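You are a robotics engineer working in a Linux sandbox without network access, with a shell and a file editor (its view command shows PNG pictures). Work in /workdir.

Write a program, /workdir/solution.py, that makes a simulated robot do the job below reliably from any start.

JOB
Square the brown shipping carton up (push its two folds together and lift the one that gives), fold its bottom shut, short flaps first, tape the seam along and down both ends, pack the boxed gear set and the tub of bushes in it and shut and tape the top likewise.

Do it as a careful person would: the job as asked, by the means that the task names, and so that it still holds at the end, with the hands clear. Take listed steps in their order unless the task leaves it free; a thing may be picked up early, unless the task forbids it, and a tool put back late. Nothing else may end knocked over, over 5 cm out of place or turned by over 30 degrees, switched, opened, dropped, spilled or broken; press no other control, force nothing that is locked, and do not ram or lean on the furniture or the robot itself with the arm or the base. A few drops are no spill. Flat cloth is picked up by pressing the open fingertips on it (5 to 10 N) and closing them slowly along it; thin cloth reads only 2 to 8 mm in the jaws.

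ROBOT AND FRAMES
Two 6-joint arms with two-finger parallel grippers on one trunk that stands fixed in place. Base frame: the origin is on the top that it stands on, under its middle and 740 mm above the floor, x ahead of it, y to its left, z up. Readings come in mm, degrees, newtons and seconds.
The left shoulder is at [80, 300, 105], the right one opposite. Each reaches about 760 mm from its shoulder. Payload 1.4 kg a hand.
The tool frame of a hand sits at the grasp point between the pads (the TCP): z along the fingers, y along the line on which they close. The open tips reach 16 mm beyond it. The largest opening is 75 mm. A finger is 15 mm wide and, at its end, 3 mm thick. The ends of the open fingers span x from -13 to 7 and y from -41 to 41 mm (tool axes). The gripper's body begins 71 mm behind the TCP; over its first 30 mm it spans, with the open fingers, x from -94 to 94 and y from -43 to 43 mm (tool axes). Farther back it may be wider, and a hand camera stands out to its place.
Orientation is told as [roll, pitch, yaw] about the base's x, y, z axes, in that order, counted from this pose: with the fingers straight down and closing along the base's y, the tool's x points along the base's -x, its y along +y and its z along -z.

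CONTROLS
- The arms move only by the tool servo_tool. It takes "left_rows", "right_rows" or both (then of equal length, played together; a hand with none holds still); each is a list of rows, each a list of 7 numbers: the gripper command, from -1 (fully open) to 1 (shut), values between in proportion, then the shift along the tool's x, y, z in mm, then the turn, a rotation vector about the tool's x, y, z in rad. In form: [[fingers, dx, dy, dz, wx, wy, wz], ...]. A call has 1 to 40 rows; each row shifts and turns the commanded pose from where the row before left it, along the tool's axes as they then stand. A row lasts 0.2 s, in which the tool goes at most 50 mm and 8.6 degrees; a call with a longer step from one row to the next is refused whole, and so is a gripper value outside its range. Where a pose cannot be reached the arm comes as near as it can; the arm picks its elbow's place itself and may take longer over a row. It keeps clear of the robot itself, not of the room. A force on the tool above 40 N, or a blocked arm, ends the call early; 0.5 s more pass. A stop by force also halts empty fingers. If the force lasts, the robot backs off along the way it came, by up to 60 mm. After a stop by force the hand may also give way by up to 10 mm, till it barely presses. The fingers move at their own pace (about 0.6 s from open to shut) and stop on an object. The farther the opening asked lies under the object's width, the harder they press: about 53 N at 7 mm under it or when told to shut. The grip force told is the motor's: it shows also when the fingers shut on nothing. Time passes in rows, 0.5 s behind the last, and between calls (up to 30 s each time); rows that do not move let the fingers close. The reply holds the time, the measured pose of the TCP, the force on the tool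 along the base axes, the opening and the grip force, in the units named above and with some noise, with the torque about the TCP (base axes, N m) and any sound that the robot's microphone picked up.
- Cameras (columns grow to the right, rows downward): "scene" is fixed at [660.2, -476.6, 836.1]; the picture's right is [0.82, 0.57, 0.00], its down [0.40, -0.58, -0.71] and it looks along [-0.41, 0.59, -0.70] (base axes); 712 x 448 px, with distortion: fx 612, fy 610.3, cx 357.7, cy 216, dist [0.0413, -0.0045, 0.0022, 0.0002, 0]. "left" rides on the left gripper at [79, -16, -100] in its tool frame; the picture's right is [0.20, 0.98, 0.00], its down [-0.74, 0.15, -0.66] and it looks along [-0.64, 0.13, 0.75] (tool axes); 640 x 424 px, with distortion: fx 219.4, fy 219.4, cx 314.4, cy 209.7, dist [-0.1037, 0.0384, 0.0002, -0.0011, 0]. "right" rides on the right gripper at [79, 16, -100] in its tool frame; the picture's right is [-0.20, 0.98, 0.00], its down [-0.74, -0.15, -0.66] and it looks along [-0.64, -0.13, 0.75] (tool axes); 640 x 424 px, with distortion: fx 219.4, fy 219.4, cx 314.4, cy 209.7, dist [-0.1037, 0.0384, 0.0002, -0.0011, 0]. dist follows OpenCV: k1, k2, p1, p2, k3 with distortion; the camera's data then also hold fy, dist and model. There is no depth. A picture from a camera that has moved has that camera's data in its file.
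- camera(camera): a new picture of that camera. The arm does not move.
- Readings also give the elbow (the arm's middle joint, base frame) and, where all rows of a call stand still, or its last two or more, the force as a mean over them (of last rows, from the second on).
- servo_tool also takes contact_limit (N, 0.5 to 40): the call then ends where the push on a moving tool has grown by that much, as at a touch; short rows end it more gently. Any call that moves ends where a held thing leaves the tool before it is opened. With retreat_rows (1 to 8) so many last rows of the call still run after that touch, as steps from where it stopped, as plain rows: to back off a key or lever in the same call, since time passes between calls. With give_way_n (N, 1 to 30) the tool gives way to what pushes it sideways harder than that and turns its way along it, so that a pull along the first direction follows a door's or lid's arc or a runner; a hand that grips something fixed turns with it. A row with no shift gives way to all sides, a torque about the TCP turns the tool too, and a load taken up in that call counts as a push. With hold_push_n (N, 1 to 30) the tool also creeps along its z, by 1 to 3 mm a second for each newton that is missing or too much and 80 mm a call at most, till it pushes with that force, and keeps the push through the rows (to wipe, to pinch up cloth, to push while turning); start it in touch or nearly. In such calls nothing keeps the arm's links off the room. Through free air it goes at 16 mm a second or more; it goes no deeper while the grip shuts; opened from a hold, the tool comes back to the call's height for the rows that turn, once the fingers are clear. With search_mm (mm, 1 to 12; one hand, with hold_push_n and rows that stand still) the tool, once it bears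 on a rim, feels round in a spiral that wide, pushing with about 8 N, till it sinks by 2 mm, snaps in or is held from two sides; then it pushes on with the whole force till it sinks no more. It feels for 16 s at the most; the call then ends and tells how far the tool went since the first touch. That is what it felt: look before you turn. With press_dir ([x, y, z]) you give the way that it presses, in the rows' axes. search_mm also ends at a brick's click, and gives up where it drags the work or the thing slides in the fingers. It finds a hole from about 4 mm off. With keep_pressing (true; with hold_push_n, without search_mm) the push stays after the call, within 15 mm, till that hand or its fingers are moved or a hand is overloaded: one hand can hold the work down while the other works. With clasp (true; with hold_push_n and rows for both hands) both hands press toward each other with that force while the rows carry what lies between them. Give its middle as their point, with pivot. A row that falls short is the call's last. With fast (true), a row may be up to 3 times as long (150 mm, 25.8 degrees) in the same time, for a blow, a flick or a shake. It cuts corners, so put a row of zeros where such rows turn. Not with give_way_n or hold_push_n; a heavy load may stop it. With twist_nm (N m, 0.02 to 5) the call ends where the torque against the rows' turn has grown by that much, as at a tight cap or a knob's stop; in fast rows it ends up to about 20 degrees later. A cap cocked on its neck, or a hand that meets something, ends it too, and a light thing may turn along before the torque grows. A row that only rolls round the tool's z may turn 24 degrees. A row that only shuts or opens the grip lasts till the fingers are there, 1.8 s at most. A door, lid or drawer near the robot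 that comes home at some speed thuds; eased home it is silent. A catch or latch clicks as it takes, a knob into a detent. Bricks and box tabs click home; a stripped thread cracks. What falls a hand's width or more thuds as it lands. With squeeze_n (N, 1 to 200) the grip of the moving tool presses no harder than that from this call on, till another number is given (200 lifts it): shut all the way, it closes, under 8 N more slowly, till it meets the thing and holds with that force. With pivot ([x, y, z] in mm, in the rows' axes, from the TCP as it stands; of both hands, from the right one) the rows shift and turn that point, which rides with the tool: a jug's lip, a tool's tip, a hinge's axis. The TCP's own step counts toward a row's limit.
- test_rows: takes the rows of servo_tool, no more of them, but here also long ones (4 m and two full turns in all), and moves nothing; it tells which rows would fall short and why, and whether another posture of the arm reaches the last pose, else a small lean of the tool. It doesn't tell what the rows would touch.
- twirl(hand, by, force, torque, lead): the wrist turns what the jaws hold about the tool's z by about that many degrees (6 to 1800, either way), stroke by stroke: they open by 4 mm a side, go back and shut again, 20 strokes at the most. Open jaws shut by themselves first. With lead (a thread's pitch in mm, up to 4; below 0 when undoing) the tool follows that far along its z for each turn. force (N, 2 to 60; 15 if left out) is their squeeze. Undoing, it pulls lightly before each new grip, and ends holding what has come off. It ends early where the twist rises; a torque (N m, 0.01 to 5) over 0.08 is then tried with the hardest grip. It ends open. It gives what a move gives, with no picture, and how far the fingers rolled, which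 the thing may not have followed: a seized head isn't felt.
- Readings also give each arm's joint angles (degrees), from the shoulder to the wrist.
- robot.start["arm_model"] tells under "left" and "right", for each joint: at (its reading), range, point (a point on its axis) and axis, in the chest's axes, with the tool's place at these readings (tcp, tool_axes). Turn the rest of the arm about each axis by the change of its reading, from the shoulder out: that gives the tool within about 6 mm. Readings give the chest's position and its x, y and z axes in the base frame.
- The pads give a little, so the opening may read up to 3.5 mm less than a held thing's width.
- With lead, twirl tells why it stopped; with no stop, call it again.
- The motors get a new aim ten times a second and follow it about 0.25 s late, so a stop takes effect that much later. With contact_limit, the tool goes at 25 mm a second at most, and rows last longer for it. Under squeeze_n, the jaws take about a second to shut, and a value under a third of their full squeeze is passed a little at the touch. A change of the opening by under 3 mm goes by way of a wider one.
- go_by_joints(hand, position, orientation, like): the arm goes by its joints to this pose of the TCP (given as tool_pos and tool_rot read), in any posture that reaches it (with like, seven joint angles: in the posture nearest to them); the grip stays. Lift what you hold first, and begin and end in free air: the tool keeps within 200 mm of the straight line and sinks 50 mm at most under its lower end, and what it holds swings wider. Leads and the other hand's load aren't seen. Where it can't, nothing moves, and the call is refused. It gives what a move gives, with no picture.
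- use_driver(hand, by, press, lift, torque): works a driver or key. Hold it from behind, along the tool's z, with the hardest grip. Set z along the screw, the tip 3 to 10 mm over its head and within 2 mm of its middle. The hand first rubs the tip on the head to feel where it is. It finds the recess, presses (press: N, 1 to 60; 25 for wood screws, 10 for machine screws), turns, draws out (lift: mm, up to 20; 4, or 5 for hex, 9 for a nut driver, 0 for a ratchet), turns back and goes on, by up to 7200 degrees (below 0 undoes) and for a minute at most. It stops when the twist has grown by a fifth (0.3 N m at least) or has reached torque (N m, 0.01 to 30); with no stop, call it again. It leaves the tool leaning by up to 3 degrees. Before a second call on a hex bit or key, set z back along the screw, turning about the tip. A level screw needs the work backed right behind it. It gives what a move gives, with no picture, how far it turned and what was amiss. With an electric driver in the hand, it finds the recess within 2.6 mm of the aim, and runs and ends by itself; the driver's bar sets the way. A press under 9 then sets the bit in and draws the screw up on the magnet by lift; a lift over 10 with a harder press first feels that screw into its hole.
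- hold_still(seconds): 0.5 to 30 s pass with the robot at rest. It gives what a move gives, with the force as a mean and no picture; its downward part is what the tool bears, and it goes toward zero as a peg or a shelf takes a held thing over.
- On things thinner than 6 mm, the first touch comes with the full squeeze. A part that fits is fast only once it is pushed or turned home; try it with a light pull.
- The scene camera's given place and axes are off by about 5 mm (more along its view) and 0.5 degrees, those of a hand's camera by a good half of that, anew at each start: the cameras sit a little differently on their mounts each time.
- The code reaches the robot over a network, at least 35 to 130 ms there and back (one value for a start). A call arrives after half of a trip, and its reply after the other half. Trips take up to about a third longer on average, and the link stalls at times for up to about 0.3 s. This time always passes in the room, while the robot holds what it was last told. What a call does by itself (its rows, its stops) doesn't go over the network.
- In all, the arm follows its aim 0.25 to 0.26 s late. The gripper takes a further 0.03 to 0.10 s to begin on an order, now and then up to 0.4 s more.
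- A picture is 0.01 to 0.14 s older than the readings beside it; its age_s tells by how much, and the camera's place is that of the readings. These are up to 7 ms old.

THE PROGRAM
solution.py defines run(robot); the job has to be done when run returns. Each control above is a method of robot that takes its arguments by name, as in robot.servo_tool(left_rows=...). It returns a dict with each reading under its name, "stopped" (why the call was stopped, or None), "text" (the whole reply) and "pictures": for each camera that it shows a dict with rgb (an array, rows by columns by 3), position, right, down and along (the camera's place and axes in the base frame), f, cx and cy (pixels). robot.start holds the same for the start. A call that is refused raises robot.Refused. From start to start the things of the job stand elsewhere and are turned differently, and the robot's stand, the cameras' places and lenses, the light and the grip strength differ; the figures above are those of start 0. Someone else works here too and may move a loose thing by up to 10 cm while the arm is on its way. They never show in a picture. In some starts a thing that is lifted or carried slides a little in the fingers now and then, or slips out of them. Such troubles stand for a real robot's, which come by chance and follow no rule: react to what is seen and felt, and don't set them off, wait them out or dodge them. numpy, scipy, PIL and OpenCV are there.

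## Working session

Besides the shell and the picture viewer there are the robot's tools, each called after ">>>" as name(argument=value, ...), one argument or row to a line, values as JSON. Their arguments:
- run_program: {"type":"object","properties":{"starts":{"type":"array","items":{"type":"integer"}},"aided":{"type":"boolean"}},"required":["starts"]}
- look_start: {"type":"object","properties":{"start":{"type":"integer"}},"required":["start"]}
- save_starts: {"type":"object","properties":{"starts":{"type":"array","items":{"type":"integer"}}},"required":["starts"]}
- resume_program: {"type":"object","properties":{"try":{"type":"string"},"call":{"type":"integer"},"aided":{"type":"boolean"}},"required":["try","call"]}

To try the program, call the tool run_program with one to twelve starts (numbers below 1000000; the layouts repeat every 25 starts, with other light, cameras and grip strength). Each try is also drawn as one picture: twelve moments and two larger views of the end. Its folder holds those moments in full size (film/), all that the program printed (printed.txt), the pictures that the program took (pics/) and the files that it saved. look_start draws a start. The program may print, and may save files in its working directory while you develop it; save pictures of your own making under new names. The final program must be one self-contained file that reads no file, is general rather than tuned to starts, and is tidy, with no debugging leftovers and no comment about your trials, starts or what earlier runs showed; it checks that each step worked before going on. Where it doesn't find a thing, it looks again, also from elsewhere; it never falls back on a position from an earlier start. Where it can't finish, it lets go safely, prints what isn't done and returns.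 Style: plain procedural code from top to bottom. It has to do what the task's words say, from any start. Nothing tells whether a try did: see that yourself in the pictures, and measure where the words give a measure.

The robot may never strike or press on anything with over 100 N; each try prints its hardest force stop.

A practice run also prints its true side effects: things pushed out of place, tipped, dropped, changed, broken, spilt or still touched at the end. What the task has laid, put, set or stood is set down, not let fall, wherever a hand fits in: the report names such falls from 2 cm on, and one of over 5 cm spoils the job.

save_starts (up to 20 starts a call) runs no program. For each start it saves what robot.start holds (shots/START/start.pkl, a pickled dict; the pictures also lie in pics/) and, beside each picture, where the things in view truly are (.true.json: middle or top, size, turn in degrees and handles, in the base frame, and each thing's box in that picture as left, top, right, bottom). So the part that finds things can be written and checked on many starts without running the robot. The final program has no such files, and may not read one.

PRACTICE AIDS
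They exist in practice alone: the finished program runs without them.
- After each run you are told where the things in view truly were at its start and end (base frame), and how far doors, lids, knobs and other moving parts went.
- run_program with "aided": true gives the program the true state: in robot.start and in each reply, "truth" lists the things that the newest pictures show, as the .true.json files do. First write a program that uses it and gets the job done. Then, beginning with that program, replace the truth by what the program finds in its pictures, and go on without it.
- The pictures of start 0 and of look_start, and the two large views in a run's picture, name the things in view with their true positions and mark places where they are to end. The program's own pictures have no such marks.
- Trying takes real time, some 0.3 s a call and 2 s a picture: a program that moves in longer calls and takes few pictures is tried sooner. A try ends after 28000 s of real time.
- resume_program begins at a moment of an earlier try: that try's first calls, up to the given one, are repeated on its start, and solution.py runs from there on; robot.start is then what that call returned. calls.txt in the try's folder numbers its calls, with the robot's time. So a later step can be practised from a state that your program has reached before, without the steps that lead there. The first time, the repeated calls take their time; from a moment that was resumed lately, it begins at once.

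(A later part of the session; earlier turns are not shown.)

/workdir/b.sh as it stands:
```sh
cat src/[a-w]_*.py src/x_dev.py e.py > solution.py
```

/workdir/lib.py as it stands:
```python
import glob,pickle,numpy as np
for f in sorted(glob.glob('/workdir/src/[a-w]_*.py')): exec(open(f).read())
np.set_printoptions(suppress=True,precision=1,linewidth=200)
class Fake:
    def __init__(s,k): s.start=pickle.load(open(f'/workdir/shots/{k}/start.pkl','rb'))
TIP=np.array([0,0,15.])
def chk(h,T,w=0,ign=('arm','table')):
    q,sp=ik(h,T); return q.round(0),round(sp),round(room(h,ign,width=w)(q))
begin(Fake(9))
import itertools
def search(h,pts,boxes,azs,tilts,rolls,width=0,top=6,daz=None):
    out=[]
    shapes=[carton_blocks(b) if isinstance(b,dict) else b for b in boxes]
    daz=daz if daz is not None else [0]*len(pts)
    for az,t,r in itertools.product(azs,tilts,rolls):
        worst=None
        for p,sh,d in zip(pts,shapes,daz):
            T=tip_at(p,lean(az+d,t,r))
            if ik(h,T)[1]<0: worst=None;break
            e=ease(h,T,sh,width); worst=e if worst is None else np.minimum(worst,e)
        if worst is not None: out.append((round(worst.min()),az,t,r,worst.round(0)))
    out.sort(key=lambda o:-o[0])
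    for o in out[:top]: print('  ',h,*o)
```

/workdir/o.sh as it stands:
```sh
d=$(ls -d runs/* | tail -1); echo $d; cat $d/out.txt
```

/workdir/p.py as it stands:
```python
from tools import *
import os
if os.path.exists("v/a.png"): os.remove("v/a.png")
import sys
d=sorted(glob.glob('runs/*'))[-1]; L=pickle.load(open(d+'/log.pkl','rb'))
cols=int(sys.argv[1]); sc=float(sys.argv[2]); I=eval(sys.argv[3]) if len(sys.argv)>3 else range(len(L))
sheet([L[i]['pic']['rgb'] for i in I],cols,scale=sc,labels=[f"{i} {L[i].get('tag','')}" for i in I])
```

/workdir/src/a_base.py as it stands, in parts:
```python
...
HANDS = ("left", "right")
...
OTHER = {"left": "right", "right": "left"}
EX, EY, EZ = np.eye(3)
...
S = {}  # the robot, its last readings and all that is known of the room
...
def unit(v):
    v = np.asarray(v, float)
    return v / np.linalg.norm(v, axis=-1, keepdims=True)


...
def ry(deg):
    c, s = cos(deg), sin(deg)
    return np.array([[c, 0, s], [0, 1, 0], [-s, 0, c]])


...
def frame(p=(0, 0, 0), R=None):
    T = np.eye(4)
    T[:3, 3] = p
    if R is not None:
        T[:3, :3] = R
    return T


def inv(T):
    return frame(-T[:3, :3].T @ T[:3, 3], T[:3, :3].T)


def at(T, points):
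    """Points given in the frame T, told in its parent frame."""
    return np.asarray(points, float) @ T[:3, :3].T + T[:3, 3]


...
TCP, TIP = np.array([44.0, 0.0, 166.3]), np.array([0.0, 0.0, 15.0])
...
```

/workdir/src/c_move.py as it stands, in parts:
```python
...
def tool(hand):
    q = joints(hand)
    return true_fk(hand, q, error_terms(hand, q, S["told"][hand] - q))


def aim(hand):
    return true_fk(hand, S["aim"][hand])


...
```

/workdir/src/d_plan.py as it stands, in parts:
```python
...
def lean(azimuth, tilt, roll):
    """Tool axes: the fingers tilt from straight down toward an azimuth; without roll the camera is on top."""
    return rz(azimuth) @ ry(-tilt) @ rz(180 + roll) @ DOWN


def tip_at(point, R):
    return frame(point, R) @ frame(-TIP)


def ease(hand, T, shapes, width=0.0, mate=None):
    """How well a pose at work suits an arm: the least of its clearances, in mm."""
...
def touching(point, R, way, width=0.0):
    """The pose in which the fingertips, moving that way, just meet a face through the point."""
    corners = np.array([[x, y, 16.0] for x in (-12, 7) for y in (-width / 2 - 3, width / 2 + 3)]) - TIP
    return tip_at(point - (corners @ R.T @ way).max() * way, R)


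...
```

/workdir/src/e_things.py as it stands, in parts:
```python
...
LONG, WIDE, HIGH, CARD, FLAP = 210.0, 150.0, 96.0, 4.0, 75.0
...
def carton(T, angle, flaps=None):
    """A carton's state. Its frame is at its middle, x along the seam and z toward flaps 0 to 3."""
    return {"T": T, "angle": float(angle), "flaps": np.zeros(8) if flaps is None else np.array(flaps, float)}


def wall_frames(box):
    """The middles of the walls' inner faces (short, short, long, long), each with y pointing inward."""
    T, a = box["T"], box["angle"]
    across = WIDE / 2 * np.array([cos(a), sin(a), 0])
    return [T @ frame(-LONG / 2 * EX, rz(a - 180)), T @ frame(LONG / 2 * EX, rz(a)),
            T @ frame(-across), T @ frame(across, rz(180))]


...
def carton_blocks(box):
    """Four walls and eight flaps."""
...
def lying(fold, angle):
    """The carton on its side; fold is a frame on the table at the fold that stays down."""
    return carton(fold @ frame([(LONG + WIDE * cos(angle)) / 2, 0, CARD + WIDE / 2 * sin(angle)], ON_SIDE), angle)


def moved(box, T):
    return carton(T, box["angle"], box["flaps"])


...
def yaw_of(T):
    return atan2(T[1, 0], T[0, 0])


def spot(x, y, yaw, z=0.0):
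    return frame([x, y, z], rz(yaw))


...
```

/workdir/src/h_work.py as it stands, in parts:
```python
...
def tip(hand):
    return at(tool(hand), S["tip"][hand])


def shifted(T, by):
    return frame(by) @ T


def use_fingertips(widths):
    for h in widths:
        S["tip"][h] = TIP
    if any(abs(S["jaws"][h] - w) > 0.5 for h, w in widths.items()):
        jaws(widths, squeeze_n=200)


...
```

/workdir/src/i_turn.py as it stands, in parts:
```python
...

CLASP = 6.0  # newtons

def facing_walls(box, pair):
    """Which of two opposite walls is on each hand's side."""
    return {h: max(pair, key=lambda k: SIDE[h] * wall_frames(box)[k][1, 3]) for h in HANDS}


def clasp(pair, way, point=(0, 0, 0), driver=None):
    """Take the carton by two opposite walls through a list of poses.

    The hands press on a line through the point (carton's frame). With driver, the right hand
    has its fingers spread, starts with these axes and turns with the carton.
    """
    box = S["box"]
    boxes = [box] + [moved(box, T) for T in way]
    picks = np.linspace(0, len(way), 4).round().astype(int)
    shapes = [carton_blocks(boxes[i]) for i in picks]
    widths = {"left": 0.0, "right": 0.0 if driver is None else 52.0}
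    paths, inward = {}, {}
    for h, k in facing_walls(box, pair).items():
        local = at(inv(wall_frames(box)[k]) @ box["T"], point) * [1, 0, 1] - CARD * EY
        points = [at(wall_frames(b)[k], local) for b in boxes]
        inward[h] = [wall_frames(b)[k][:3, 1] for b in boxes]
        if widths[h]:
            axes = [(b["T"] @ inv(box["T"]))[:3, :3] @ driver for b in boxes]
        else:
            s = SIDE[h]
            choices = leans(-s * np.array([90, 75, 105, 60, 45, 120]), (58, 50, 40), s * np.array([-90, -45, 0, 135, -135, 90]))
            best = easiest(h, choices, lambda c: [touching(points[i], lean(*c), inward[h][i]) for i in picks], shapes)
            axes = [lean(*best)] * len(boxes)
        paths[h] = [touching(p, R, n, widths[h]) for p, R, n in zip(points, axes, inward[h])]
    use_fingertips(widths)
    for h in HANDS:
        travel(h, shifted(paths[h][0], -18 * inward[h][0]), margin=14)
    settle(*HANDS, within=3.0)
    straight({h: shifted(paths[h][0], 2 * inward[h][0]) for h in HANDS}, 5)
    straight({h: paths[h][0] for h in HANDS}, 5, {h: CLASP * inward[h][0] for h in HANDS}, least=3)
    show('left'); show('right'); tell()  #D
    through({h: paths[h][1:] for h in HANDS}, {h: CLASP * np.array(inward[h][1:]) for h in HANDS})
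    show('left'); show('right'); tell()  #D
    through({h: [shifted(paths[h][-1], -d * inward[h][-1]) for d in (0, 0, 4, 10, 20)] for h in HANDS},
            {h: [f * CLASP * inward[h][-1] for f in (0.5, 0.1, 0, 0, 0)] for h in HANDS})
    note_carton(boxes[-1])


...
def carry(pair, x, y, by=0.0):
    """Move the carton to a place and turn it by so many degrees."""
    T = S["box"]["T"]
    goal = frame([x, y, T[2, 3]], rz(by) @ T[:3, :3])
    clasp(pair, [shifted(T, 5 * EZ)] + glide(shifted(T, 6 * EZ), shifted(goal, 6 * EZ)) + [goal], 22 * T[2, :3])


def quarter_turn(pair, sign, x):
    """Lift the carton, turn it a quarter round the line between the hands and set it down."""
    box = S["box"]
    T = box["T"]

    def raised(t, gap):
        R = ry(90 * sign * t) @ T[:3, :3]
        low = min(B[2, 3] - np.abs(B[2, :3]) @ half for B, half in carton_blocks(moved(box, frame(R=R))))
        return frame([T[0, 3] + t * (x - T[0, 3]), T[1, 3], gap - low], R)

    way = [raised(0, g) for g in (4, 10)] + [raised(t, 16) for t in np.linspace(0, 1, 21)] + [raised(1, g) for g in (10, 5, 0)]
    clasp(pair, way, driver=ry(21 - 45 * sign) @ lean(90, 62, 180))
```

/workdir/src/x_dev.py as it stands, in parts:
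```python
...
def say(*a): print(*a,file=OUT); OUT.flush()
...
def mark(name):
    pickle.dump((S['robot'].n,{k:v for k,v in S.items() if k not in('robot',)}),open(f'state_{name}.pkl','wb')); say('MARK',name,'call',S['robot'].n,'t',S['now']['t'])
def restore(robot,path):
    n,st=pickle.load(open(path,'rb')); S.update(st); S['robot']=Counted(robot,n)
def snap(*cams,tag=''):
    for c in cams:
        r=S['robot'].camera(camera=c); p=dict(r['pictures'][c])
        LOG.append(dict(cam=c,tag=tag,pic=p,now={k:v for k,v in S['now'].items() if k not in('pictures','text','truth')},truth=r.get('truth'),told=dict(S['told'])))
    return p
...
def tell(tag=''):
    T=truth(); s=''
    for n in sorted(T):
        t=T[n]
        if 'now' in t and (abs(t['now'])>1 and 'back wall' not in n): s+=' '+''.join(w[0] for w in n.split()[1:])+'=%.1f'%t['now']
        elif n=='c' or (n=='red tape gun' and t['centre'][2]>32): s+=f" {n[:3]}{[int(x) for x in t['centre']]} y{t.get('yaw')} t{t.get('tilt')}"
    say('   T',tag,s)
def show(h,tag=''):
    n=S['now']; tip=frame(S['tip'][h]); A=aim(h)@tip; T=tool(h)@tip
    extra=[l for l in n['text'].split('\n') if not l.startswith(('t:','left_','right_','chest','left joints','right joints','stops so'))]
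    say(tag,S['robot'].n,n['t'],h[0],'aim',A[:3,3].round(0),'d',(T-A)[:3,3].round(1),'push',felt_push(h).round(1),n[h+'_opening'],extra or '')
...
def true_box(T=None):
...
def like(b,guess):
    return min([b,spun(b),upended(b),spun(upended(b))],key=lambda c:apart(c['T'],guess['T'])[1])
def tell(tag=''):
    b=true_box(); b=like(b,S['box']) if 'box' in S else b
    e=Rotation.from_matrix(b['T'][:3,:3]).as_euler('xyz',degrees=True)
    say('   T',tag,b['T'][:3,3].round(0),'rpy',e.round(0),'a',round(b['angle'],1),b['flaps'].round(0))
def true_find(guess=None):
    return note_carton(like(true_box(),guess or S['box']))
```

View /workdir/v/a.png

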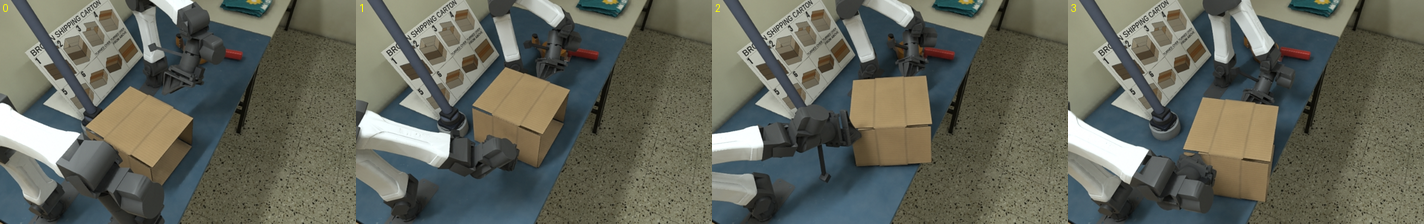

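```bash
cd /workdir && python3 - <<'E'
s=open('src/d_plan.py').read()
s=s.replace('''    return tip_at(point - (corners @ R.T @ way).max() * way, R)''','''    corners = corners @ R.T
    share = np.exp((corners @ way - (corners @ way).max()) / 1.5)
    return tip_at(point - share @ corners / share.sum(), R)''').replace("just meet a face through the point","just meet a face at the point")
open('src/d_plan.py','w').write(s)
s=open('src/i_turn.py').read()
s=s.replace("point=(0, 0, 0), driver","above=0.0, driver").replace('''The hands press on a line through the point (carton's frame). With driver, the right hand
    has its fingers spread, starts with these axes and turns with the carton.''','''Each hand presses a little toward a fold, which keeps the walls square. With driver, the
    right hand has its fingers spread, starts with these axes and turns with the carton.''')
s=s.replace('''        local = at(inv(wall_frames(box)[k]) @ box["T"], point) * [1, 0, 1] - CARD * EY
''','''        local = above * wall_frames(box)[k][2, :3] * [1, 0, 1] + [7.0 if k < 2 else -7.0, -CARD, 0]
''')
s=s.replace("paths, inward = {}, {}","paths, inward, spots = {}, {}, {}").replace("points = [at(wall","points = spots[h] = [at(wall")
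s=s.replace("    use_fingertips(widths)\n","    pushes = {h: CLASP * unit(np.subtract(spots[OTHER[h]], spots[h])) for h in HANDS}\n    use_fingertips(widths)\n")
s=s.replace("{h: CLASP * inward[h][0] for h in HANDS}","{h: pushes[h][0] for h in HANDS}").replace("{h: CLASP * np.array(inward[h][1:]) for h in HANDS}","{h: pushes[h][1:] for h in HANDS}").replace("f * CLASP * inward[h][-1]","f * pushes[h][-1]")
s=s.replace("22 * T[2, :3])","20.0)")
open('src/i_turn.py','w').write(s)
E
cat > e.py <<'E'
def trial(robot):
    restore(robot,'/workdir/runs/032_start9/state_sq.pkl')
    carry((0,1),212,110,90-yaw_of(S['box']['T'])); snap('scene'); tell(); true_find()
    quarter_turn((0,1),-1,235); snap('scene'); tell(); true_find()
    carry((0,1),225,0,90-yaw_of(S['box']['T'])); snap('scene'); tell(); true_find()
    mark('stood')
E
sh b.sh
```

```text
(no output)
```

>>> resume_program(
  try="032_start9",
  call=69,
  aided=true,
)

```text
start 9: the program ran to its end; ended at 186 s after 27 calls; force stops 0; side effects: none; picture: runs/033_start9/film.png
truly, at the start (base frame, mm): brown shipping carton middle [215.0, 140.0, 2.0], turned 90.0 degrees; boxed gear set middle [346.0, -104.0, 18.0], turned 88.0 degrees; brown shipping carton inside top [257.0, 140.0, 79.0], turned 90.0 degrees; tub of bushes middle [132.0, -51.0, 19.0], turned 80.0 degrees; brown shipping carton back bottom flap middle [301.0, 290.0, 11.0], turned to 0.0 degrees (shut 90.0, open 0.0); blue plug middle [325.0, -444.0, 7.0], turned -90.0 degrees; brown shipping carton back wall middle [215.0, 290.0, 11.0], turned to 178.0 degrees (shut 90.0, open 0.0); brown shipping carton front bottom flap middle [301.0, 140.0, 2.0], turned to 0.0 degrees (shut 90.0, open 0.0); brown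 shipping carton left bottom flap middle [297.0, 110.0, 8.0], turned to 0.0 degrees (shut 90.0, open 0.0); blue plug middle [325.0, -496.0, 7.0], turned -90.0 degrees; brown shipping carton left wall middle [215.0, 110.0, 8.0], turned to 2.0 degrees (shut 90.0, open 0.0); brown shipping carton back top flap middle [129.0, 290.0, 11.0], turned to 0.0 degrees (shut 90.0, open 0.0); blue motor lead middle [201.0, -470.0, 3.0]; brown shipping carton front top flap middle [129.0, 140.0, 2.0], turned to 0.0 degrees (shut 90.0, open 0.0); brown shipping carton left top flap middle [133.0, 110.0, 8.0], turned to 0.0 degrees (shut 90.0, open 0.0); red tape gun middle [186.0, 541.0, 29.0], turned -170.0 degrees
truly, at the end (base frame, mm): brown shipping carton middle [229.0, -12.0, 2.0], turned 92.0 degrees; boxed gear set middle [349.0, -310.0, 18.0], turned 88.0 degrees; brown shipping carton inside top [271.0, -10.0, 79.0], turned 92.0 degrees; tub of bushes middle [248.0, -336.0, 19.0], turned 80.0 degrees; brown shipping carton left wall middle [232.0, -99.0, 77.0], turned to 75.2 degrees (shut 90.0, open 0.0); brown shipping carton right wall middle [226.0, 114.0, 76.0], turned to 75.2 degrees (shut 90.0, open 0.0); brown shipping carton left top flap middle [149.0, -102.0, 77.0], turned to -0.0 degrees (shut 90.0, open 0.0); brown shipping carton right top flap middle [143.0, 111.0, 76.0], turned to 1.3 degrees (shut 90.0, open 0.0); brown shipping carton right bottom flap middle [308.0, 116.0, 76.0], turned to -0.0 degrees (shut 90.0, open 0.0); brown shipping carton left bottom flap middle [314.0, -96.0, 77.0], turned to 1.2 degrees (shut 90.0, open 0.0); brown shipping carton back wall middle [228.0, 26.0, 151.0], turned to 104.8 degrees (shut 90.0, open 0.0); brown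 shipping carton back top flap middle [142.0, 24.0, 151.0], turned to 0.1 degrees (shut 90.0, open 0.0); brown shipping carton back bottom flap middle [315.0, 29.0, 151.0], turned to 0.0 degrees (shut 90.0, open 0.0); brown shipping carton front top flap middle [143.0, -14.0, 2.0], turned to 0.6 degrees (shut 90.0, open 0.0); brown shipping carton front bottom flap middle [316.0, -9.0, 2.0], turned to 0.6 degrees (shut 90.0, open 0.0); blue motor lead middle [201.0, -470.0, 3.0]
truly, parts that move: brown shipping carton back bottom flap turns from 90 (shut) to 0 (open) degrees: 0 at the start, 0 to 0 on the way, 0 at the end; brown shipping carton back wall turns from 90 (shut) to 0 (open) degrees: 178 at the start, 45 to 178 on the way, 104.8 at the end; brown shipping carton front bottom flap turns from 90 (shut) to 0 (open) degrees: 0 at the start, 0 to 0.6 on the way, 0.6 at the end; brown shipping carton left bottom flap turns from 90 (shut) to 0 (open) degrees: 0 at the start, 0 to 1.5 on the way, 1.2 at the end; brown shipping carton left wall turns from 90 (shut) to 0 (open) degrees: 2 at the start, 2 to 135 on the way, 75.2 at the end; brown shipping carton back top flap turns from 90 (shut) to 0 (open) degrees: 0 at the start, 0 to 0.1 on the way, 0.1 at the end; brown shipping carton front top flap turns from 90 (shut) to 0 (open) degrees: 0 at the start, 0 to 0.6 on the way, 0.6 at the end; brown shipping carton left top flap turns from 90 (shut) to 0 (open) degrees: 0 at the start, 0 to 0 on the way, -0 at the end
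```

```bash
cd /workdir && sh o.sh
```

```text
runs/033_start9
easiest left 22 [-75.  50. -45.]
easiest right 30 [90. 58. 90.]
 74 144.2 l aim [212. 107. 102.] d [-2.  -0.5  2.4] push [ 0.2 -6.6 -1.3] 0.1 
 74 144.2 r aim [ 172. -116.   90.] d [0.5 5.1 1.8] push [ 1.7 -8.4  9.4] 0.0 
   T  [194.  -6.  79.] rpy [90. -0. 83.] a 90.4 [ 1. -0.  0.  0. -0. -0.  0.  0.]
 75 147.4 l aim [215. 224. 102.] d [2.7 1.3 3.5] push [ 0.3 -8.  -2.4] 0.1 
 75 147.4 r aim [209.  -1.  90.] d [-0.5  6.8  3.5] push [ 1.4 -0.   5.3] 0.0 
   T  [218. 111.  78.] rpy [90.  0. 90.] a 86.3 [ 1. -0.  0.  0. -0.  4.  0.  0.]
   T  [219. 110.  78.] rpy [90.  0. 91.] a 86.0 [ 1. -0.  0.  0. -0.  2.  0.  0.]
easiest left 19 [-45.  40. -90.]
 83 159.2 l aim [220. 226.  84.] d [-4.  -4.7  2.7] push [ 0.4 -3.6  0.4] 0.1 
 83 159.2 r aim [201.  -6.  90.] d [-1.1  2.3  2. ] push [2.7 1.1 3.1] 51.6 
   T  [218. 107.  78.] rpy [90.  0. 91.] a 86.3 [ 1. -0.  0.  0. -0.  2.  0.  0.]
 84 165.1 l aim [232. 226. 122.] d [  4.9 -22.3  34.4] push [-0.4 -0.9 -7.2] 0.1 
 84 165.1 r aim [224.  -6. 107.] d [-7.3 22.8 24.8] push [ -3.8 -10.    6. ] 51.8 
   T  [241. 127.  79.] rpy [90. -0. 89.] a 88.9 [ 1. -0.  1.  0. -0.  1.  1.  0.]
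   T  [241. 163.  66.] rpy [90.  0. 89.] a 56.3 [ 1. -0.  1.  0. -0.  1.  1.  0.]
easiest left 17 [-75.  50. -45.]
easiest right 42 [90. 58. 90.]
 93 180.3 l aim [245. 290.  79.] d [-3.6 -3.7  5.1] push [ 0.7 -4.3 -0.8] 0.1 
 93 180.3 r aim [235.  59.  77.] d [0.8 4.7 3.7] push [ 0.7 -1.2  5.2] 0.0 
   T  [242. 163.  69.] rpy [90. -0. 90.] a 59.9 [ 1. -0.  1.  0. -0.  1.  1.  0.]
 94 184.4 l aim [227. 127.  79.] d [-5.5 -3.4  6.9] push [ 1.8 -5.9 -1.9] 0.1 
 94 184.4 r aim [ 222. -104.   77.] d [ 3.3 10.3 15.6] push [ 0.4 -5.8  4.3] 0.0 
   T  [229.   7.  76.] rpy [90.  0. 92.] a 75.3 [ 1. -0.  1.  0. -0.  1.  1.  0.]
   T  [229.   7.  76.] rpy [90. -0. 92.] a 75.2 [ 1. -0.  1.  0. -0.  1.  1.  0.]
MARK stood call 96 t 186.0
real 58
```

```bash
cd /workdir && cat >> src/x_dev.py <<'E'
_through=through
def through(paths,pushes=None,**o):
    n=max(len(p) for p in paths.values()); m=S.get('split')
    if not m or n<=m+2: return _through(paths,pushes,**o)
    for i in range(0,n,m):
        ok=_through({h:p[i:i+m] for h,p in paths.items()},pushes and {h:(p[i:i+m] if np.ndim(p)==2 else p) for h,p in pushes.items()},**o)
        for h in paths: show(h,' .')
        snap(*S.get('cams',['scene'])); tell()
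    return ok
E
cat > e.py <<'E'
def trial(robot):
    restore(robot,'/workdir/runs/032_start9/state_sq.pkl')
    carry((0,1),212,110,90-yaw_of(S['box']['T'])); true_find(); mark('side')
    S['split']=5
    quarter_turn((0,1),-1,235)
E
sh b.sh
```

```text
(no output)
```

>>> resume_program(
  try="032_start9",
  call=69,
  aided=true,
)

```text
start 9: the program ran to its end; ended at 171 s after 27 calls; force stops 0; side effects: order box back is still touched; order box right top is still touched; picture: runs/034_start9/film.png
truly, at the start (base frame, mm): brown shipping carton middle [215.0, 140.0, 2.0], turned 90.0 degrees; boxed gear set middle [346.0, -104.0, 18.0], turned 88.0 degrees; brown shipping carton inside top [257.0, 140.0, 79.0], turned 90.0 degrees; tub of bushes middle [132.0, -51.0, 19.0], turned 80.0 degrees; brown shipping carton back bottom flap middle [301.0, 290.0, 11.0], turned to 0.0 degrees (shut 90.0, open 0.0); blue plug middle [325.0, -444.0, 7.0], turned -90.0 degrees; brown shipping carton back wall middle [215.0, 290.0, 11.0], turned to 178.0 degrees (shut 90.0, open 0.0); brown shipping carton front bottom flap middle [301.0, 140.0, 2.0], turned to 0.0 degrees (shut 90.0, open 0.0); brown shipping carton left bottom flap middle [297.0, 110.0, 8.0], turned to 0.0 degrees (shut 90.0, open 0.0); blue plug middle [325.0, -496.0, 7.0], turned -90.0 degrees; brown shipping carton left wall middle [215.0, 110.0, 8.0], turned to 2.0 degrees (shut 90.0, open 0.0); brown shipping carton back top flap middle [129.0, 290.0, 11.0], turned to 0.0 degrees (shut 90.0, open 0.0); blue motor lead middle [201.0, -470.0, 3.0]; brown shipping carton front top flap middle [129.0, 140.0, 2.0], turned to 0.0 degrees (shut 90.0, open 0.0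); brown shipping carton left top flap middle [133.0, 110.0, 8.0], turned to 0.0 degrees (shut 90.0, open 0.0); red tape gun middle [186.0, 541.0, 29.0], turned -170.0 degrees
truly, at the end (base frame, mm): brown shipping carton middle [256.0, 95.0, 3.0], turned 101.0 degrees; brown shipping carton inside top [300.0, 103.0, 79.0], turned 101.0 degrees; brown shipping carton back wall middle [241.0, 191.0, 121.0], turned to 130.5 degrees (shut 90.0, open 0.0); brown shipping carton right wall middle [227.0, 247.0, 61.0], turned to 49.5 degrees (shut 90.0, open 0.0); brown shipping carton left top flap middle [188.0, 23.0, 66.0], turned to 1.4 degrees (shut 90.0, open 0.0); brown shipping carton left wall middle [269.0, 38.0, 64.0], turned to 49.5 degrees (shut 90.0, open 0.0); brown shipping carton back bottom flap middle [325.0, 207.0, 118.0], turned to 0.0 degrees (shut 90.0, open 0.0); brown shipping carton back top flap middle [156.0, 174.0, 124.0], turned to -0.0 degrees (shut 90.0, open 0.0); brown shipping carton right bottom flap middle [308.0, 263.0, 58.0], turned to -0.0 degrees (shut 90.0, open 0.0); brown shipping carton right top flap middle [147.0, 229.0, 65.0], turned to 2.7 degrees (shut 90.0, open 0.0); brown shipping carton front top flap middle [171.0, 78.0, 6.0], turned to 0.4 degrees (shut 90.0, open 0.0); brown shipping carton left bottom flap middle [350.0, 55.0, 61.0], turned to 0.8 degrees (shut 90.0, open 0.0); brown shipping carton front bottom flap middle [341.0, 111.0, 2.0], turned to 1.8 degrees (shut 90.0, open 0.0); red tape gun middle [186.0, 541.0, 29.0], turned -170.0 degrees; carton leaflet middle [-164.0, 215.0, 133.0], turned 90.0 degrees; blue motor lead middle [201.0, -470.0, 3.0]
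truly, parts that move: brown shipping carton back bottom flap turns from 90 (shut) to 0 (open) degrees: 0 at the start, 0 to 0 on the way, 0 at the end; brown shipping carton back wall turns from 90 (shut) to 0 (open) degrees: 178 at the start, 74.1 to 178 on the way, 130.5 at the end; brown shipping carton front bottom flap turns from 90 (shut) to 0 (open) degrees: 0 at the start, 0 to 1.9 on the way, 1.8 at the end; brown shipping carton left bottom flap turns from 90 (shut) to 0 (open) degrees: 0 at the start, 0 to 1.3 on the way, 0.8 at the end; brown shipping carton left wall turns from 90 (shut) to 0 (open) degrees: 2 at the start, 2 to 105.9 on the way, 49.5 at the end; brown shipping carton back top flap turns from 90 (shut) to 0 (open) degrees: 0 at the start, 0 to 0 on the way, -0 at the end; brown shipping carton front top flap turns from 90 (shut) to 0 (open) degrees: 0 at the start, 0 to 0.4 on the way, 0.4 at the end; brown shipping carton left top flap turns from 90 (shut) to 0 (open) degrees: 0 at the start, 0 to 1.4 on the way, 1.4 at the end
```

```bash
cd /workdir && sh o.sh | tail -n +9; python3 p.py 3 0.7
```

```text
   T  [217. 110.  79.] rpy [90. -0. 91.] a 85.7 [ 1. -0.  0.  0. -0.  4.  0.  0.]
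MARK side call 76 t 148.9
easiest left 19 [-45.  40. -90.]
 83 159.8 l aim [221. 227.  84.] d [-3.7 -5.3  4.6] push [ 1.1 -4.5 -1.1] 0.1 
 83 159.8 r aim [200.  -5.  91.] d [-3.2  0.6  0.3] push [2.8 1.8 3.5] 51.8 
   T  [218. 107.  78.] rpy [90.  0. 91.] a 85.9 [ 1. -0.  0.  0. -0.  2.  0.  0.]
 . 84 161.4 l aim [221. 227. 118.] d [-6.6 -5.5  2.4] push [ 2.2 -5.7 -2.3] 0.1 
 . 84 161.4 r aim [200.  -5. 123.] d [-0.7  5.7  4.3] push [ 2.5 -2.5  3. ] 51.8 
   T  [221. 110.  98.] rpy [90. 11. 92.] a 100.8 [ 1. -0.  0.  0. -0.  2.  0.  0.]
 . 86 163.1 l aim [223. 227. 152.] d [-7.5 -8.1  3.3] push [ 0.7 -1.9  1.2] 0.1 
 . 86 163.1 r aim [202.  -5. 149.] d [-3.   9.9  5.7] push [ 2.4 -4.9  5.1] 51.8 
   T  [224. 113. 109.] rpy [90. 17. 95.] a 105.9 [ 1. -0.  0.  0. -0.  1.  0.  0.]
 . 88 164.8 l aim [226. 227. 165.] d [-9.7 -9.4  4.2] push [ 1.5 -2.   0.8] 0.1 
 . 88 164.8 r aim [207.  -5. 155.] d [-6.  15.3 11.7] push [ 1.2 -6.4  6.2] 51.8 
   T  [225. 116.  78.] rpy [90.  0. 94.] a 86.3 [ 1. -0.  0.  0. -0.  1.  0.  0.]
 . 90 166.4 l aim [229. 227. 155.] d [ -8.1 -10.7   5.1] push [0.2 0.  2.5] 0.1 
 . 90 166.4 r aim [216.  -5. 140.] d [-12.1  17.   11.5] push [-0.7 -7.3  6.6] 51.8 
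   T  [225. 116.  78.] rpy [90.  0. 94.] a 85.8 [ 1. -0.  0.  0. -0.  1.  0.  0.]
 . 92 168.1 l aim [232. 227. 127.] d [ -3.5 -15.9  15.9] push [ 0.8 -2.1 -3.5] 0.1 
 . 92 168.1 r aim [222.  -5. 111.] d [-11.8  18.1  12.7] push [-3.3 -9.3  7.2] 51.8 
   T  [230. 131.  70.] rpy [90. -0. 95.] a 62.0 [ 1. -0.  0.  0.  1.  1.  0.  0.]
 . 94 169.1 l aim [232. 227. 122.] d [ -4.4 -15.2  14. ] push [ 1.2 -2.9 -3.7] 0.1 
 . 94 169.1 r aim [222.  -5. 106.] d [-10.8  18.4  14.9] push [-3.2 -8.6  6.9] 51.8 
   T  [230. 127.  67.] rpy [90. -0. 95.] a 57.3 [ 1. -0.  0.  0.  1.  1.  0.  0.]
 95 169.1 l aim [232. 227. 122.] d [ -4.4 -15.2  14. ] push [ 1.2 -2.9 -3.7] 0.1 
 95 169.1 r aim [222.  -5. 106.] d [-10.8  18.4  14.9] push [-3.2 -8.6  6.9] 51.8 
   T  [230. 127.  67.] rpy [90. -0. 95.] a 57.3 [ 1. -0.  0.  0.  1.  1.  0.  0.]
real 43
```

View /workdir/v/a.png

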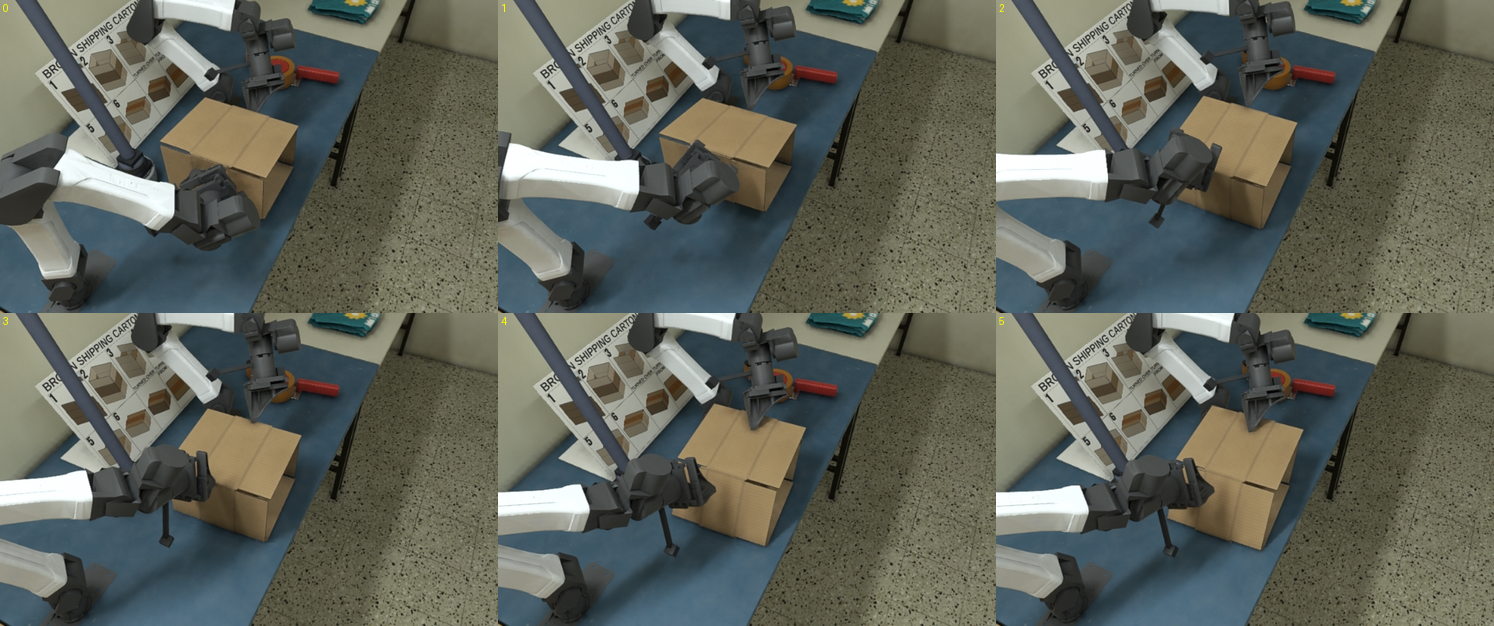

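```bash
cd /workdir && cat > t7.py <<'E'
exec(open('lib.py').read())
for y in (70,90,110):
  b=lying(spot(218,-105+y,90),90); p=[b,moved(b,frame([228,y,162],ry(-45)@b['T'][:3,:3])),moved(b,frame([238,y,123],ry(-90)@b['T'][:3,:3]))]
  print(y); search('left',[at(wall_frames(c)[1],[0,-4,0]) for c in p],p,-np.arange(30,106,15),(40,50,60,70,80),range(-180,180,22),top=5)
  for sign in (-1,1):
    for mid in (15,21,27):
      for phi in (22,28,34):
        r=[]
        for t,z,x in ((0,79,218),(.25,130,223),(.5,162,228),(.75,160,233),(1,139,238)):
            c=moved(b,frame([x,y,z],ry(90*sign*t)@b['T'][:3,:3]))
            r.append(round(ease('right',touching(at(wall_frames(c)[0],[0,-4,0]),ry(mid-45*sign+90*sign*t)@lean(90,90-phi,180),EY,52),carton_blocks(c),52).min()))
        print((sign,mid,phi),min(r),end='  ')
    print()
E
python3 t7.py
```

```text
70
   left 28 -75 50 -70 [ 28. 168.  92.  49.  37.]
   left 27 -75 60 -70 [ 28. 164.  73.  27.  41.]
   left 26 -60 50 -92 [ 35. 169.  98.  45.  26.]
   left 25 -75 50 -48 [ 25. 164.  77.  49.  27.]
   left 25 -75 60 -48 [ 25. 161.  58.  46.  45.]
(-1, 15, 22) 11  (-1, 15, 28) 15  (-1, 15, 34) 22  (-1, 21, 22) 6  (-1, 21, 28) 10  (-1, 21, 34) 18  (-1, 27, 22) 2  (-1, 27, 28) 6  (-1, 27, 34) 13  
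(1, 15, 22) 2  (1, 15, 28) 10  (1, 15, 34) 12  (1, 21, 22) 6  (1, 21, 28) 11  (1, 21, 34) -5  (1, 27, 22) 1  (1, 27, 28) 7  (1, 27, 34) -23  
90
   left 27 -60 60 -70 [ 28. 136.  73.  27.  35.]
   left 25 -60 50 -92 [ 34. 153.  98.  25.  26.]
   left 23 -60 60 -48 [ 24. 131.  58.  23.  28.]
   left 22 -60 40 -92 [ 30. 171. 105.  47.  22.]
   left 21 -60 50 -70 [ 31. 146.  92.  35.  21.]
(-1, 15, 22) 15  (-1, 15, 28) 16  (-1, 15, 34) 21  (-1, 21, 22) 10  (-1, 21, 28) 10  (-1, 21, 34) 15  (-1, 27, 22) 5  (-1, 27, 28) 5  (-1, 27, 34) 10  
(1, 15, 22) 6  (1, 15, 28) 14  (1, 15, 34) 21  (1, 21, 22) 8  (1, 21, 28) 10  (1, 21, 34) 15  (1, 27, 22) 3  (1, 27, 28) 5  (1, 27, 34) -4  
110
   left 21 -60 40 -92 [ 21. 156. 105.  30.  22.]
   left 18 -60 50 -70 [ 18. 138.  92.  34.  21.]
   left 13 -45 40 -92 [ 32. 158. 105.  33.  13.]
   left 11 -30 40 -92 [ 35. 154. 105.  19.  11.]
   left 11 -45 40 -48 [ 22. 140.  94.  13.  11.]
(-1, 15, 22) 19  (-1, 15, 28) 18  (-1, 15, 34) 21  (-1, 21, 22) 14  (-1, 21, 28) 12  (-1, 21, 34) 14  (-1, 27, 22) 10  (-1, 27, 28) 6  (-1, 27, 34) 8  
(1, 15, 22) 10  (1, 15, 28) 17  (1, 15, 34) 20  (1, 21, 22) 12  (1, 21, 28) 11  (1, 21, 34) 15  (1, 27, 22) 7  (1, 27, 28) 5  (1, 27, 34) 9  
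```

```bash
cd /workdir && python3 - <<'E'
s=open('src/i_turn.py').read()
s=s.replace("CLASP = 6.0","CLASP = 9.0").replace("[7.0 if k < 2 else -7.0","[5.0 if k < 2 else -5.0")
s=s.replace("[90, 75, 105, 60, 45, 120]), (58, 50, 40), s * np.array([-90, -45, 0, 135, -135, 90])","[90, 75, 105, 65, 50, 120]), (58, 50, 42), s * np.array([-80, -60, -35, 0, 135, -135, 90])")
s=s.replace("for i in picks], shapes)","for i in picks], shapes, enough=26)")
s=s.replace("ry(21 - 45 * sign) @ lean(90, 62, 180)","ry(14 - 45 * sign) @ lean(90, 57, 180)")
s=s.replace('''    show('left'); show('right'); tell()  #D
    through({h: paths[h][1:]''','''    slack = sum((tool(h) @ frame(TIP) - aim(h) @ frame(TIP))[:3, 3] @ inward[h][0] for h in HANDS)
    say('slack', round(slack, 1)); tell()  #D
    paths = {h: [shifted(T, slack / 2 * n) for T, n in zip(paths[h], inward[h])] for h in HANDS}
    through({h: paths[h][1:]''')
open('src/i_turn.py','w').write(s)
E
cat > e.py <<'E'
def trial(robot):
    restore(robot,'/workdir/runs/032_start9/state_sq.pkl')
    carry((0,1),218,80,90-yaw_of(S['box']['T'])); tell(); true_find()
    quarter_turn((0,1),-1,238); snap('scene'); tell(); true_find()
    carry((0,1),225,0,90-yaw_of(S['box']['T'])); snap('scene'); tell(); true_find()
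    mark('stood')
E
sh b.sh
```

```text
(no output)
```

>>> resume_program(
  try="032_start9",
  call=69,
  aided=true,
)

```text
start 9: the program ran to its end; ended at 184 s after 26 calls; force stops 0; side effects: none; picture: runs/035_start9/film.png
truly, at the start (base frame, mm): brown shipping carton middle [215.0, 140.0, 2.0], turned 90.0 degrees; boxed gear set middle [346.0, -104.0, 18.0], turned 88.0 degrees; brown shipping carton inside top [257.0, 140.0, 79.0], turned 90.0 degrees; tub of bushes middle [132.0, -51.0, 19.0], turned 80.0 degrees; brown shipping carton back bottom flap middle [301.0, 290.0, 11.0], turned to 0.0 degrees (shut 90.0, open 0.0); blue plug middle [325.0, -444.0, 7.0], turned -90.0 degrees; brown shipping carton back wall middle [215.0, 290.0, 11.0], turned to 178.0 degrees (shut 90.0, open 0.0); brown shipping carton front bottom flap middle [301.0, 140.0, 2.0], turned to 0.0 degrees (shut 90.0, open 0.0); brown shipping carton left bottom flap middle [297.0, 110.0, 8.0], turned to 0.0 degrees (shut 90.0, open 0.0); blue plug middle [325.0, -496.0, 7.0], turned -90.0 degrees; brown shipping carton left wall middle [215.0, 110.0, 8.0], turned to 2.0 degrees (shut 90.0, open 0.0); brown shipping carton back top flap middle [129.0, 290.0, 11.0], turned to 0.0 degrees (shut 90.0, open 0.0); blue motor lead middle [201.0, -470.0, 3.0]; brown shipping carton front top flap middle [129.0, 140.0, 2.0], turned to 0.0 degrees (shut 90.0, open 0.0); brown shipping carton left top flap middle [133.0, 110.0, 8.0], turned to 0.0 degrees (shut 90.0, open 0.0); red tape gun middle [186.0, 541.0, 29.0], turned -170.0 degrees
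truly, at the end (base frame, mm): brown shipping carton middle [306.0, -8.0, 124.0], turned 97.0 degrees; boxed gear set middle [349.0, -310.0, 18.0], turned 88.0 degrees; brown shipping carton inside top [230.0, -18.0, 166.0], turned 97.0 degrees; tub of bushes middle [248.0, -336.0, 19.0], turned 80.0 degrees; brown shipping carton right wall middle [217.0, 105.0, 124.0], turned to 77.6 degrees (shut 90.0, open 0.0); brown shipping carton left wall middle [242.0, -108.0, 124.0], turned to 77.6 degrees (shut 90.0, open 0.0); brown shipping carton left bottom flap middle [242.0, -107.0, 206.0], turned to 1.3 degrees (shut 90.0, open 0.0); brown shipping carton right bottom flap middle [218.0, 105.0, 206.0], turned to -0.0 degrees (shut 90.0, open 0.0); brown shipping carton right top flap middle [218.0, 105.0, 42.0], turned to -0.0 degrees (shut 90.0, open 0.0); brown shipping carton left top flap middle [242.0, -108.0, 42.0], turned to -0.0 degrees (shut 90.0, open 0.0); brown shipping carton back wall middle [153.0, 5.0, 124.0], turned to 102.4 degrees (shut 90.0, open 0.0); brown shipping carton front bottom flap middle [306.0, -8.0, 210.0], turned to 0.1 degrees (shut 90.0, open 0.0); brown shipping carton back bottom flap middle [153.0, 5.0, 210.0], turned to 0.0 degrees (shut 90.0, open 0.0); brown shipping carton back top flap middle [153.0, 5.0, 38.0], turned to 0.1 degrees (shut 90.0, open 0.0); brown shipping carton front top flap middle [306.0, -8.0, 38.0], turned to 1.1 degrees (shut 90.0, open 0.0); blue motor lead middle [201.0, -470.0, 3.0]
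truly, parts that move: brown shipping carton back bottom flap turns from 90 (shut) to 0 (open) degrees: 0 at the start, 0 to 0 on the way, 0 at the end; brown shipping carton back wall turns from 90 (shut) to 0 (open) degrees: 178 at the start, 57.7 to 178 on the way, 102.4 at the end; brown shipping carton front bottom flap turns from 90 (shut) to 0 (open) degrees: 0 at the start, 0 to 0.1 on the way, 0.1 at the end; brown shipping carton left bottom flap turns from 90 (shut) to 0 (open) degrees: 0 at the start, 0 to 1.3 on the way, 1.3 at the end; brown shipping carton left wall turns from 90 (shut) to 0 (open) degrees: 2 at the start, 2 to 122.3 on the way, 77.6 at the end; brown shipping carton back top flap turns from 90 (shut) to 0 (open) degrees: 0 at the start, 0 to 0.1 on the way, 0.1 at the end; brown shipping carton front top flap turns from 90 (shut) to 0 (open) degrees: 0 at the start, 0 to 1.4 on the way, 1.1 at the end; brown shipping carton left top flap turns from 90 (shut) to 0 (open) degrees: 0 at the start, 0 to 0 on the way, -0 at the end
```

```bash
cd /workdir && sh o.sh
```

```text
runs/035_start9
easiest left 26 [-90.  42. -80.]
easiest right 31 [90. 58. 80.]
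slack 7.5
   T  [195.  -7.  79.] rpy [90.  0. 83.] a 90.4 [ 1. -0.  0.  0. -0. -0.  0.  0.]
 75 145.9 l aim [222. 188. 102.] d [ 2.6 -0.6  1.7] push [-0.3 -8.2 -0.6] 0.1 
 75 145.9 r aim [220. -28.  92.] d [-3.6  9.   1.8] push [ 1.9 -1.5  6.6] 0.0 
   T  [216.  84.  93.] rpy [90.  9. 88.] a 110.9 [ 1. -0.  0.  0. -0. -0.  0.  0.]
   T  [217.  99.  78.] rpy [90. -0. 89.] a 94.5 [ 1. -0.  0.  0. -0. -0.  0.  0.]
easiest left 25 [-50.  50. -80.]
slack 9.9
   T  [216.  95.  79.] rpy [90.  0. 89.] a 93.5 [ 1. -0.  0.  0. -0. -0.  0.  0.]
 83 164.7 l aim [236. 209. 125.] d [-5.2 -6.2  1.9] push [-1.7 -0.8  4.1] 0.1 
 83 164.7 r aim [268. -12. 127.] d [-19.2  25.6  11.3] push [-2.9 -4.   6.4] 51.8 
   T  [263. 111. 130.] rpy [178.   4.  66.] a 57.7 [-0. -0. -0.  1.  1. -0.  0.  0.]
   T  [278. 102. 124.] rpy [ 0. -0. 72.] a 99.7 [ 1. -0.  0.  0. -0. -0.  1. -0.]
easiest left 35 [-75.  58. -80.]
easiest right 30 [90. 58. 80.]
slack 6.9
   T  [277. 102. 124.] rpy [-0. -0. 73.] a 100.3 [ 1. -0.  0.  0. -0. -0.  1. -0.]
 93 182.4 l aim [224. 108. 142.] d [-4.7  0.2  1.1] push [ 2.2 -9.7 -0.3] 0.1 
 93 182.4 r aim [ 236. -107.  142.] d [6.4 2.6 3.3] push [-2.5  0.   5.5] 0.0 
   T  [230.  -2. 124.] rpy [ 0.  0. 97.] a 77.5 [ 1. -0.  0.  0. -0. -0.  1.  0.]
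   T  [230.  -1. 124.] rpy [-0.  0. 97.] a 77.6 [ 1. -0.  0.  0. -0. -0.  1.  0.]
MARK stood call 95 t 184.0
real 55
```

```bash
cd /workdir && python3 - <<'E'
s=open('src/x_dev.py').read()
s=s.replace("        for h in paths: show(h,' .')\n        snap(*S.get('cams',['scene'])); tell()","        S.get('each',lambda:[show(h,' .') for h in paths])()\n        [snap(c) for c in S.get('cams',['scene'])]; tell()")
s+='''def onwalls(pair=(0,1)):
    b=like(true_box(),S['box'])
    say('  on',*[(h,at(inv(wall_frames(b)[k]),tip(h)).round(0),np.round(S['now'][h+'_ft_force'])) for h,k in facing_walls(b,pair).items()])
'''
open('src/x_dev.py','w').write(s)
E
cat > e.py <<'E'
def trial(robot):
    restore(robot,'/workdir/runs/032_start9/state_sq.pkl')
    S.update(split=2,cams=[],each=onwalls)
    carry((0,1),218,80,90-yaw_of(S['box']['T'])); tell(); true_find()
    S.update(split=3,cams=['scene'])
    quarter_turn((0,1),-1,238); tell()
E
sh b.sh
```

```text
(no output)
```

>>> resume_program(
  try="032_start9",
  call=69,
  aided=true,
)

```text
start 9: the program ran to its end; ended at 178 s after 42 calls; force stops 0; side effects: none; picture: runs/036_start9/film.png
truly, at the start (base frame, mm): brown shipping carton middle [215.0, 140.0, 2.0], turned 90.0 degrees; boxed gear set middle [346.0, -104.0, 18.0], turned 88.0 degrees; brown shipping carton inside top [257.0, 140.0, 79.0], turned 90.0 degrees; tub of bushes middle [132.0, -51.0, 19.0], turned 80.0 degrees; brown shipping carton back bottom flap middle [301.0, 290.0, 11.0], turned to 0.0 degrees (shut 90.0, open 0.0); blue plug middle [325.0, -444.0, 7.0], turned -90.0 degrees; brown shipping carton back wall middle [215.0, 290.0, 11.0], turned to 178.0 degrees (shut 90.0, open 0.0); brown shipping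 carton front bottom flap middle [301.0, 140.0, 2.0], turned to 0.0 degrees (shut 90.0, open 0.0); brown shipping carton left bottom flap middle [297.0, 110.0, 8.0], turned to 0.0 degrees (shut 90.0, open 0.0); blue plug middle [325.0, -496.0, 7.0], turned -90.0 degrees; brown shipping carton left wall middle [215.0, 110.0, 8.0], turned to 2.0 degrees (shut 90.0, open 0.0); brown shipping carton back top flap middle [129.0, 290.0, 11.0], turned to 0.0 degrees (shut 90.0, open 0.0); blue motor lead middle [201.0, -470.0, 3.0]; brown shipping carton front top flap middle [129.0, 140.0, 2.0], turned to 0.0 degrees (shut 90.0, open 0.0); brown shipping carton left top flap middle [133.0, 110.0, 8.0], turned to 0.0 degrees (shut 90.0, open 0.0); red tape gun middle [186.0, 541.0, 29.0], turned -170.0 degrees
truly, at the end (base frame, mm): brown shipping carton middle [354.0, 86.0, 124.0], turned 74.0 degrees; brown shipping carton inside top [281.0, 107.0, 166.0], turned 74.0 degrees; brown shipping carton left wall middle [249.0, -8.0, 124.0], turned to 99.5 degrees (shut 90.0, open 0.0); brown shipping carton left bottom flap middle [249.0, -7.0, 206.0], turned to 1.1 degrees (shut 90.0, open 0.0); brown shipping carton right wall middle [307.0, 198.0, 124.0], turned to 99.5 degrees (shut 90.0, open 0.0); brown shipping carton left top flap middle [249.0, -8.0, 42.0], turned to -0.0 degrees (shut 90.0, open 0.0); brown shipping carton right bottom flap middle [307.0, 198.0, 206.0], turned to -0.0 degrees (shut 90.0, open 0.0); brown shipping carton right top flap middle [307.0, 198.0, 42.0], turned to -0.0 degrees (shut 90.0, open 0.0); brown shipping carton back wall middle [202.0, 104.0, 124.0], turned to 80.5 degrees (shut 90.0, open 0.0); brown shipping carton back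 bottom flap middle [202.0, 104.0, 210.0], turned to 0.0 degrees (shut 90.0, open 0.0); brown shipping carton back top flap middle [202.0, 104.0, 38.0], turned to 0.1 degrees (shut 90.0, open 0.0); brown shipping carton front bottom flap middle [354.0, 86.0, 210.0], turned to 0.1 degrees (shut 90.0, open 0.0); brown shipping carton front top flap middle [354.0, 87.0, 38.0], turned to 1.2 degrees (shut 90.0, open 0.0); red tape gun middle [186.0, 541.0, 29.0], turned -170.0 degrees; carton leaflet middle [-164.0, 215.0, 133.0], turned 90.0 degrees; blue motor lead middle [201.0, -470.0, 3.0]
truly, parts that move: brown shipping carton back bottom flap turns from 90 (shut) to 0 (open) degrees: 0 at the start, 0 to 0 on the way, 0 at the end; brown shipping carton back wall turns from 90 (shut) to 0 (open) degrees: 178 at the start, 55.6 to 178 on the way, 80.5 at the end; brown shipping carton front bottom flap turns from 90 (shut) to 0 (open) degrees: 0 at the start, 0 to 0.1 on the way, 0.1 at the end; brown shipping carton left bottom flap turns from 90 (shut) to 0 (open) degrees: 0 at the start, 0 to 3.5 on the way, 1.1 at the end; brown shipping carton left wall turns from 90 (shut) to 0 (open) degrees: 2 at the start, 2 to 124.4 on the way, 99.5 at the end; brown shipping carton back top flap turns from 90 (shut) to 0 (open) degrees: 0 at the start, 0 to 0.2 on the way, 0.1 at the end; brown shipping carton front top flap turns from 90 (shut) to 0 (open) degrees: 0 at the start, 0 to 1.3 on the way, 1.2 at the end; brown shipping carton left top flap turns from 90 (shut) to 0 (open) degrees: 0 at the start, 0 to 0 on the way, -0 at the end
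```

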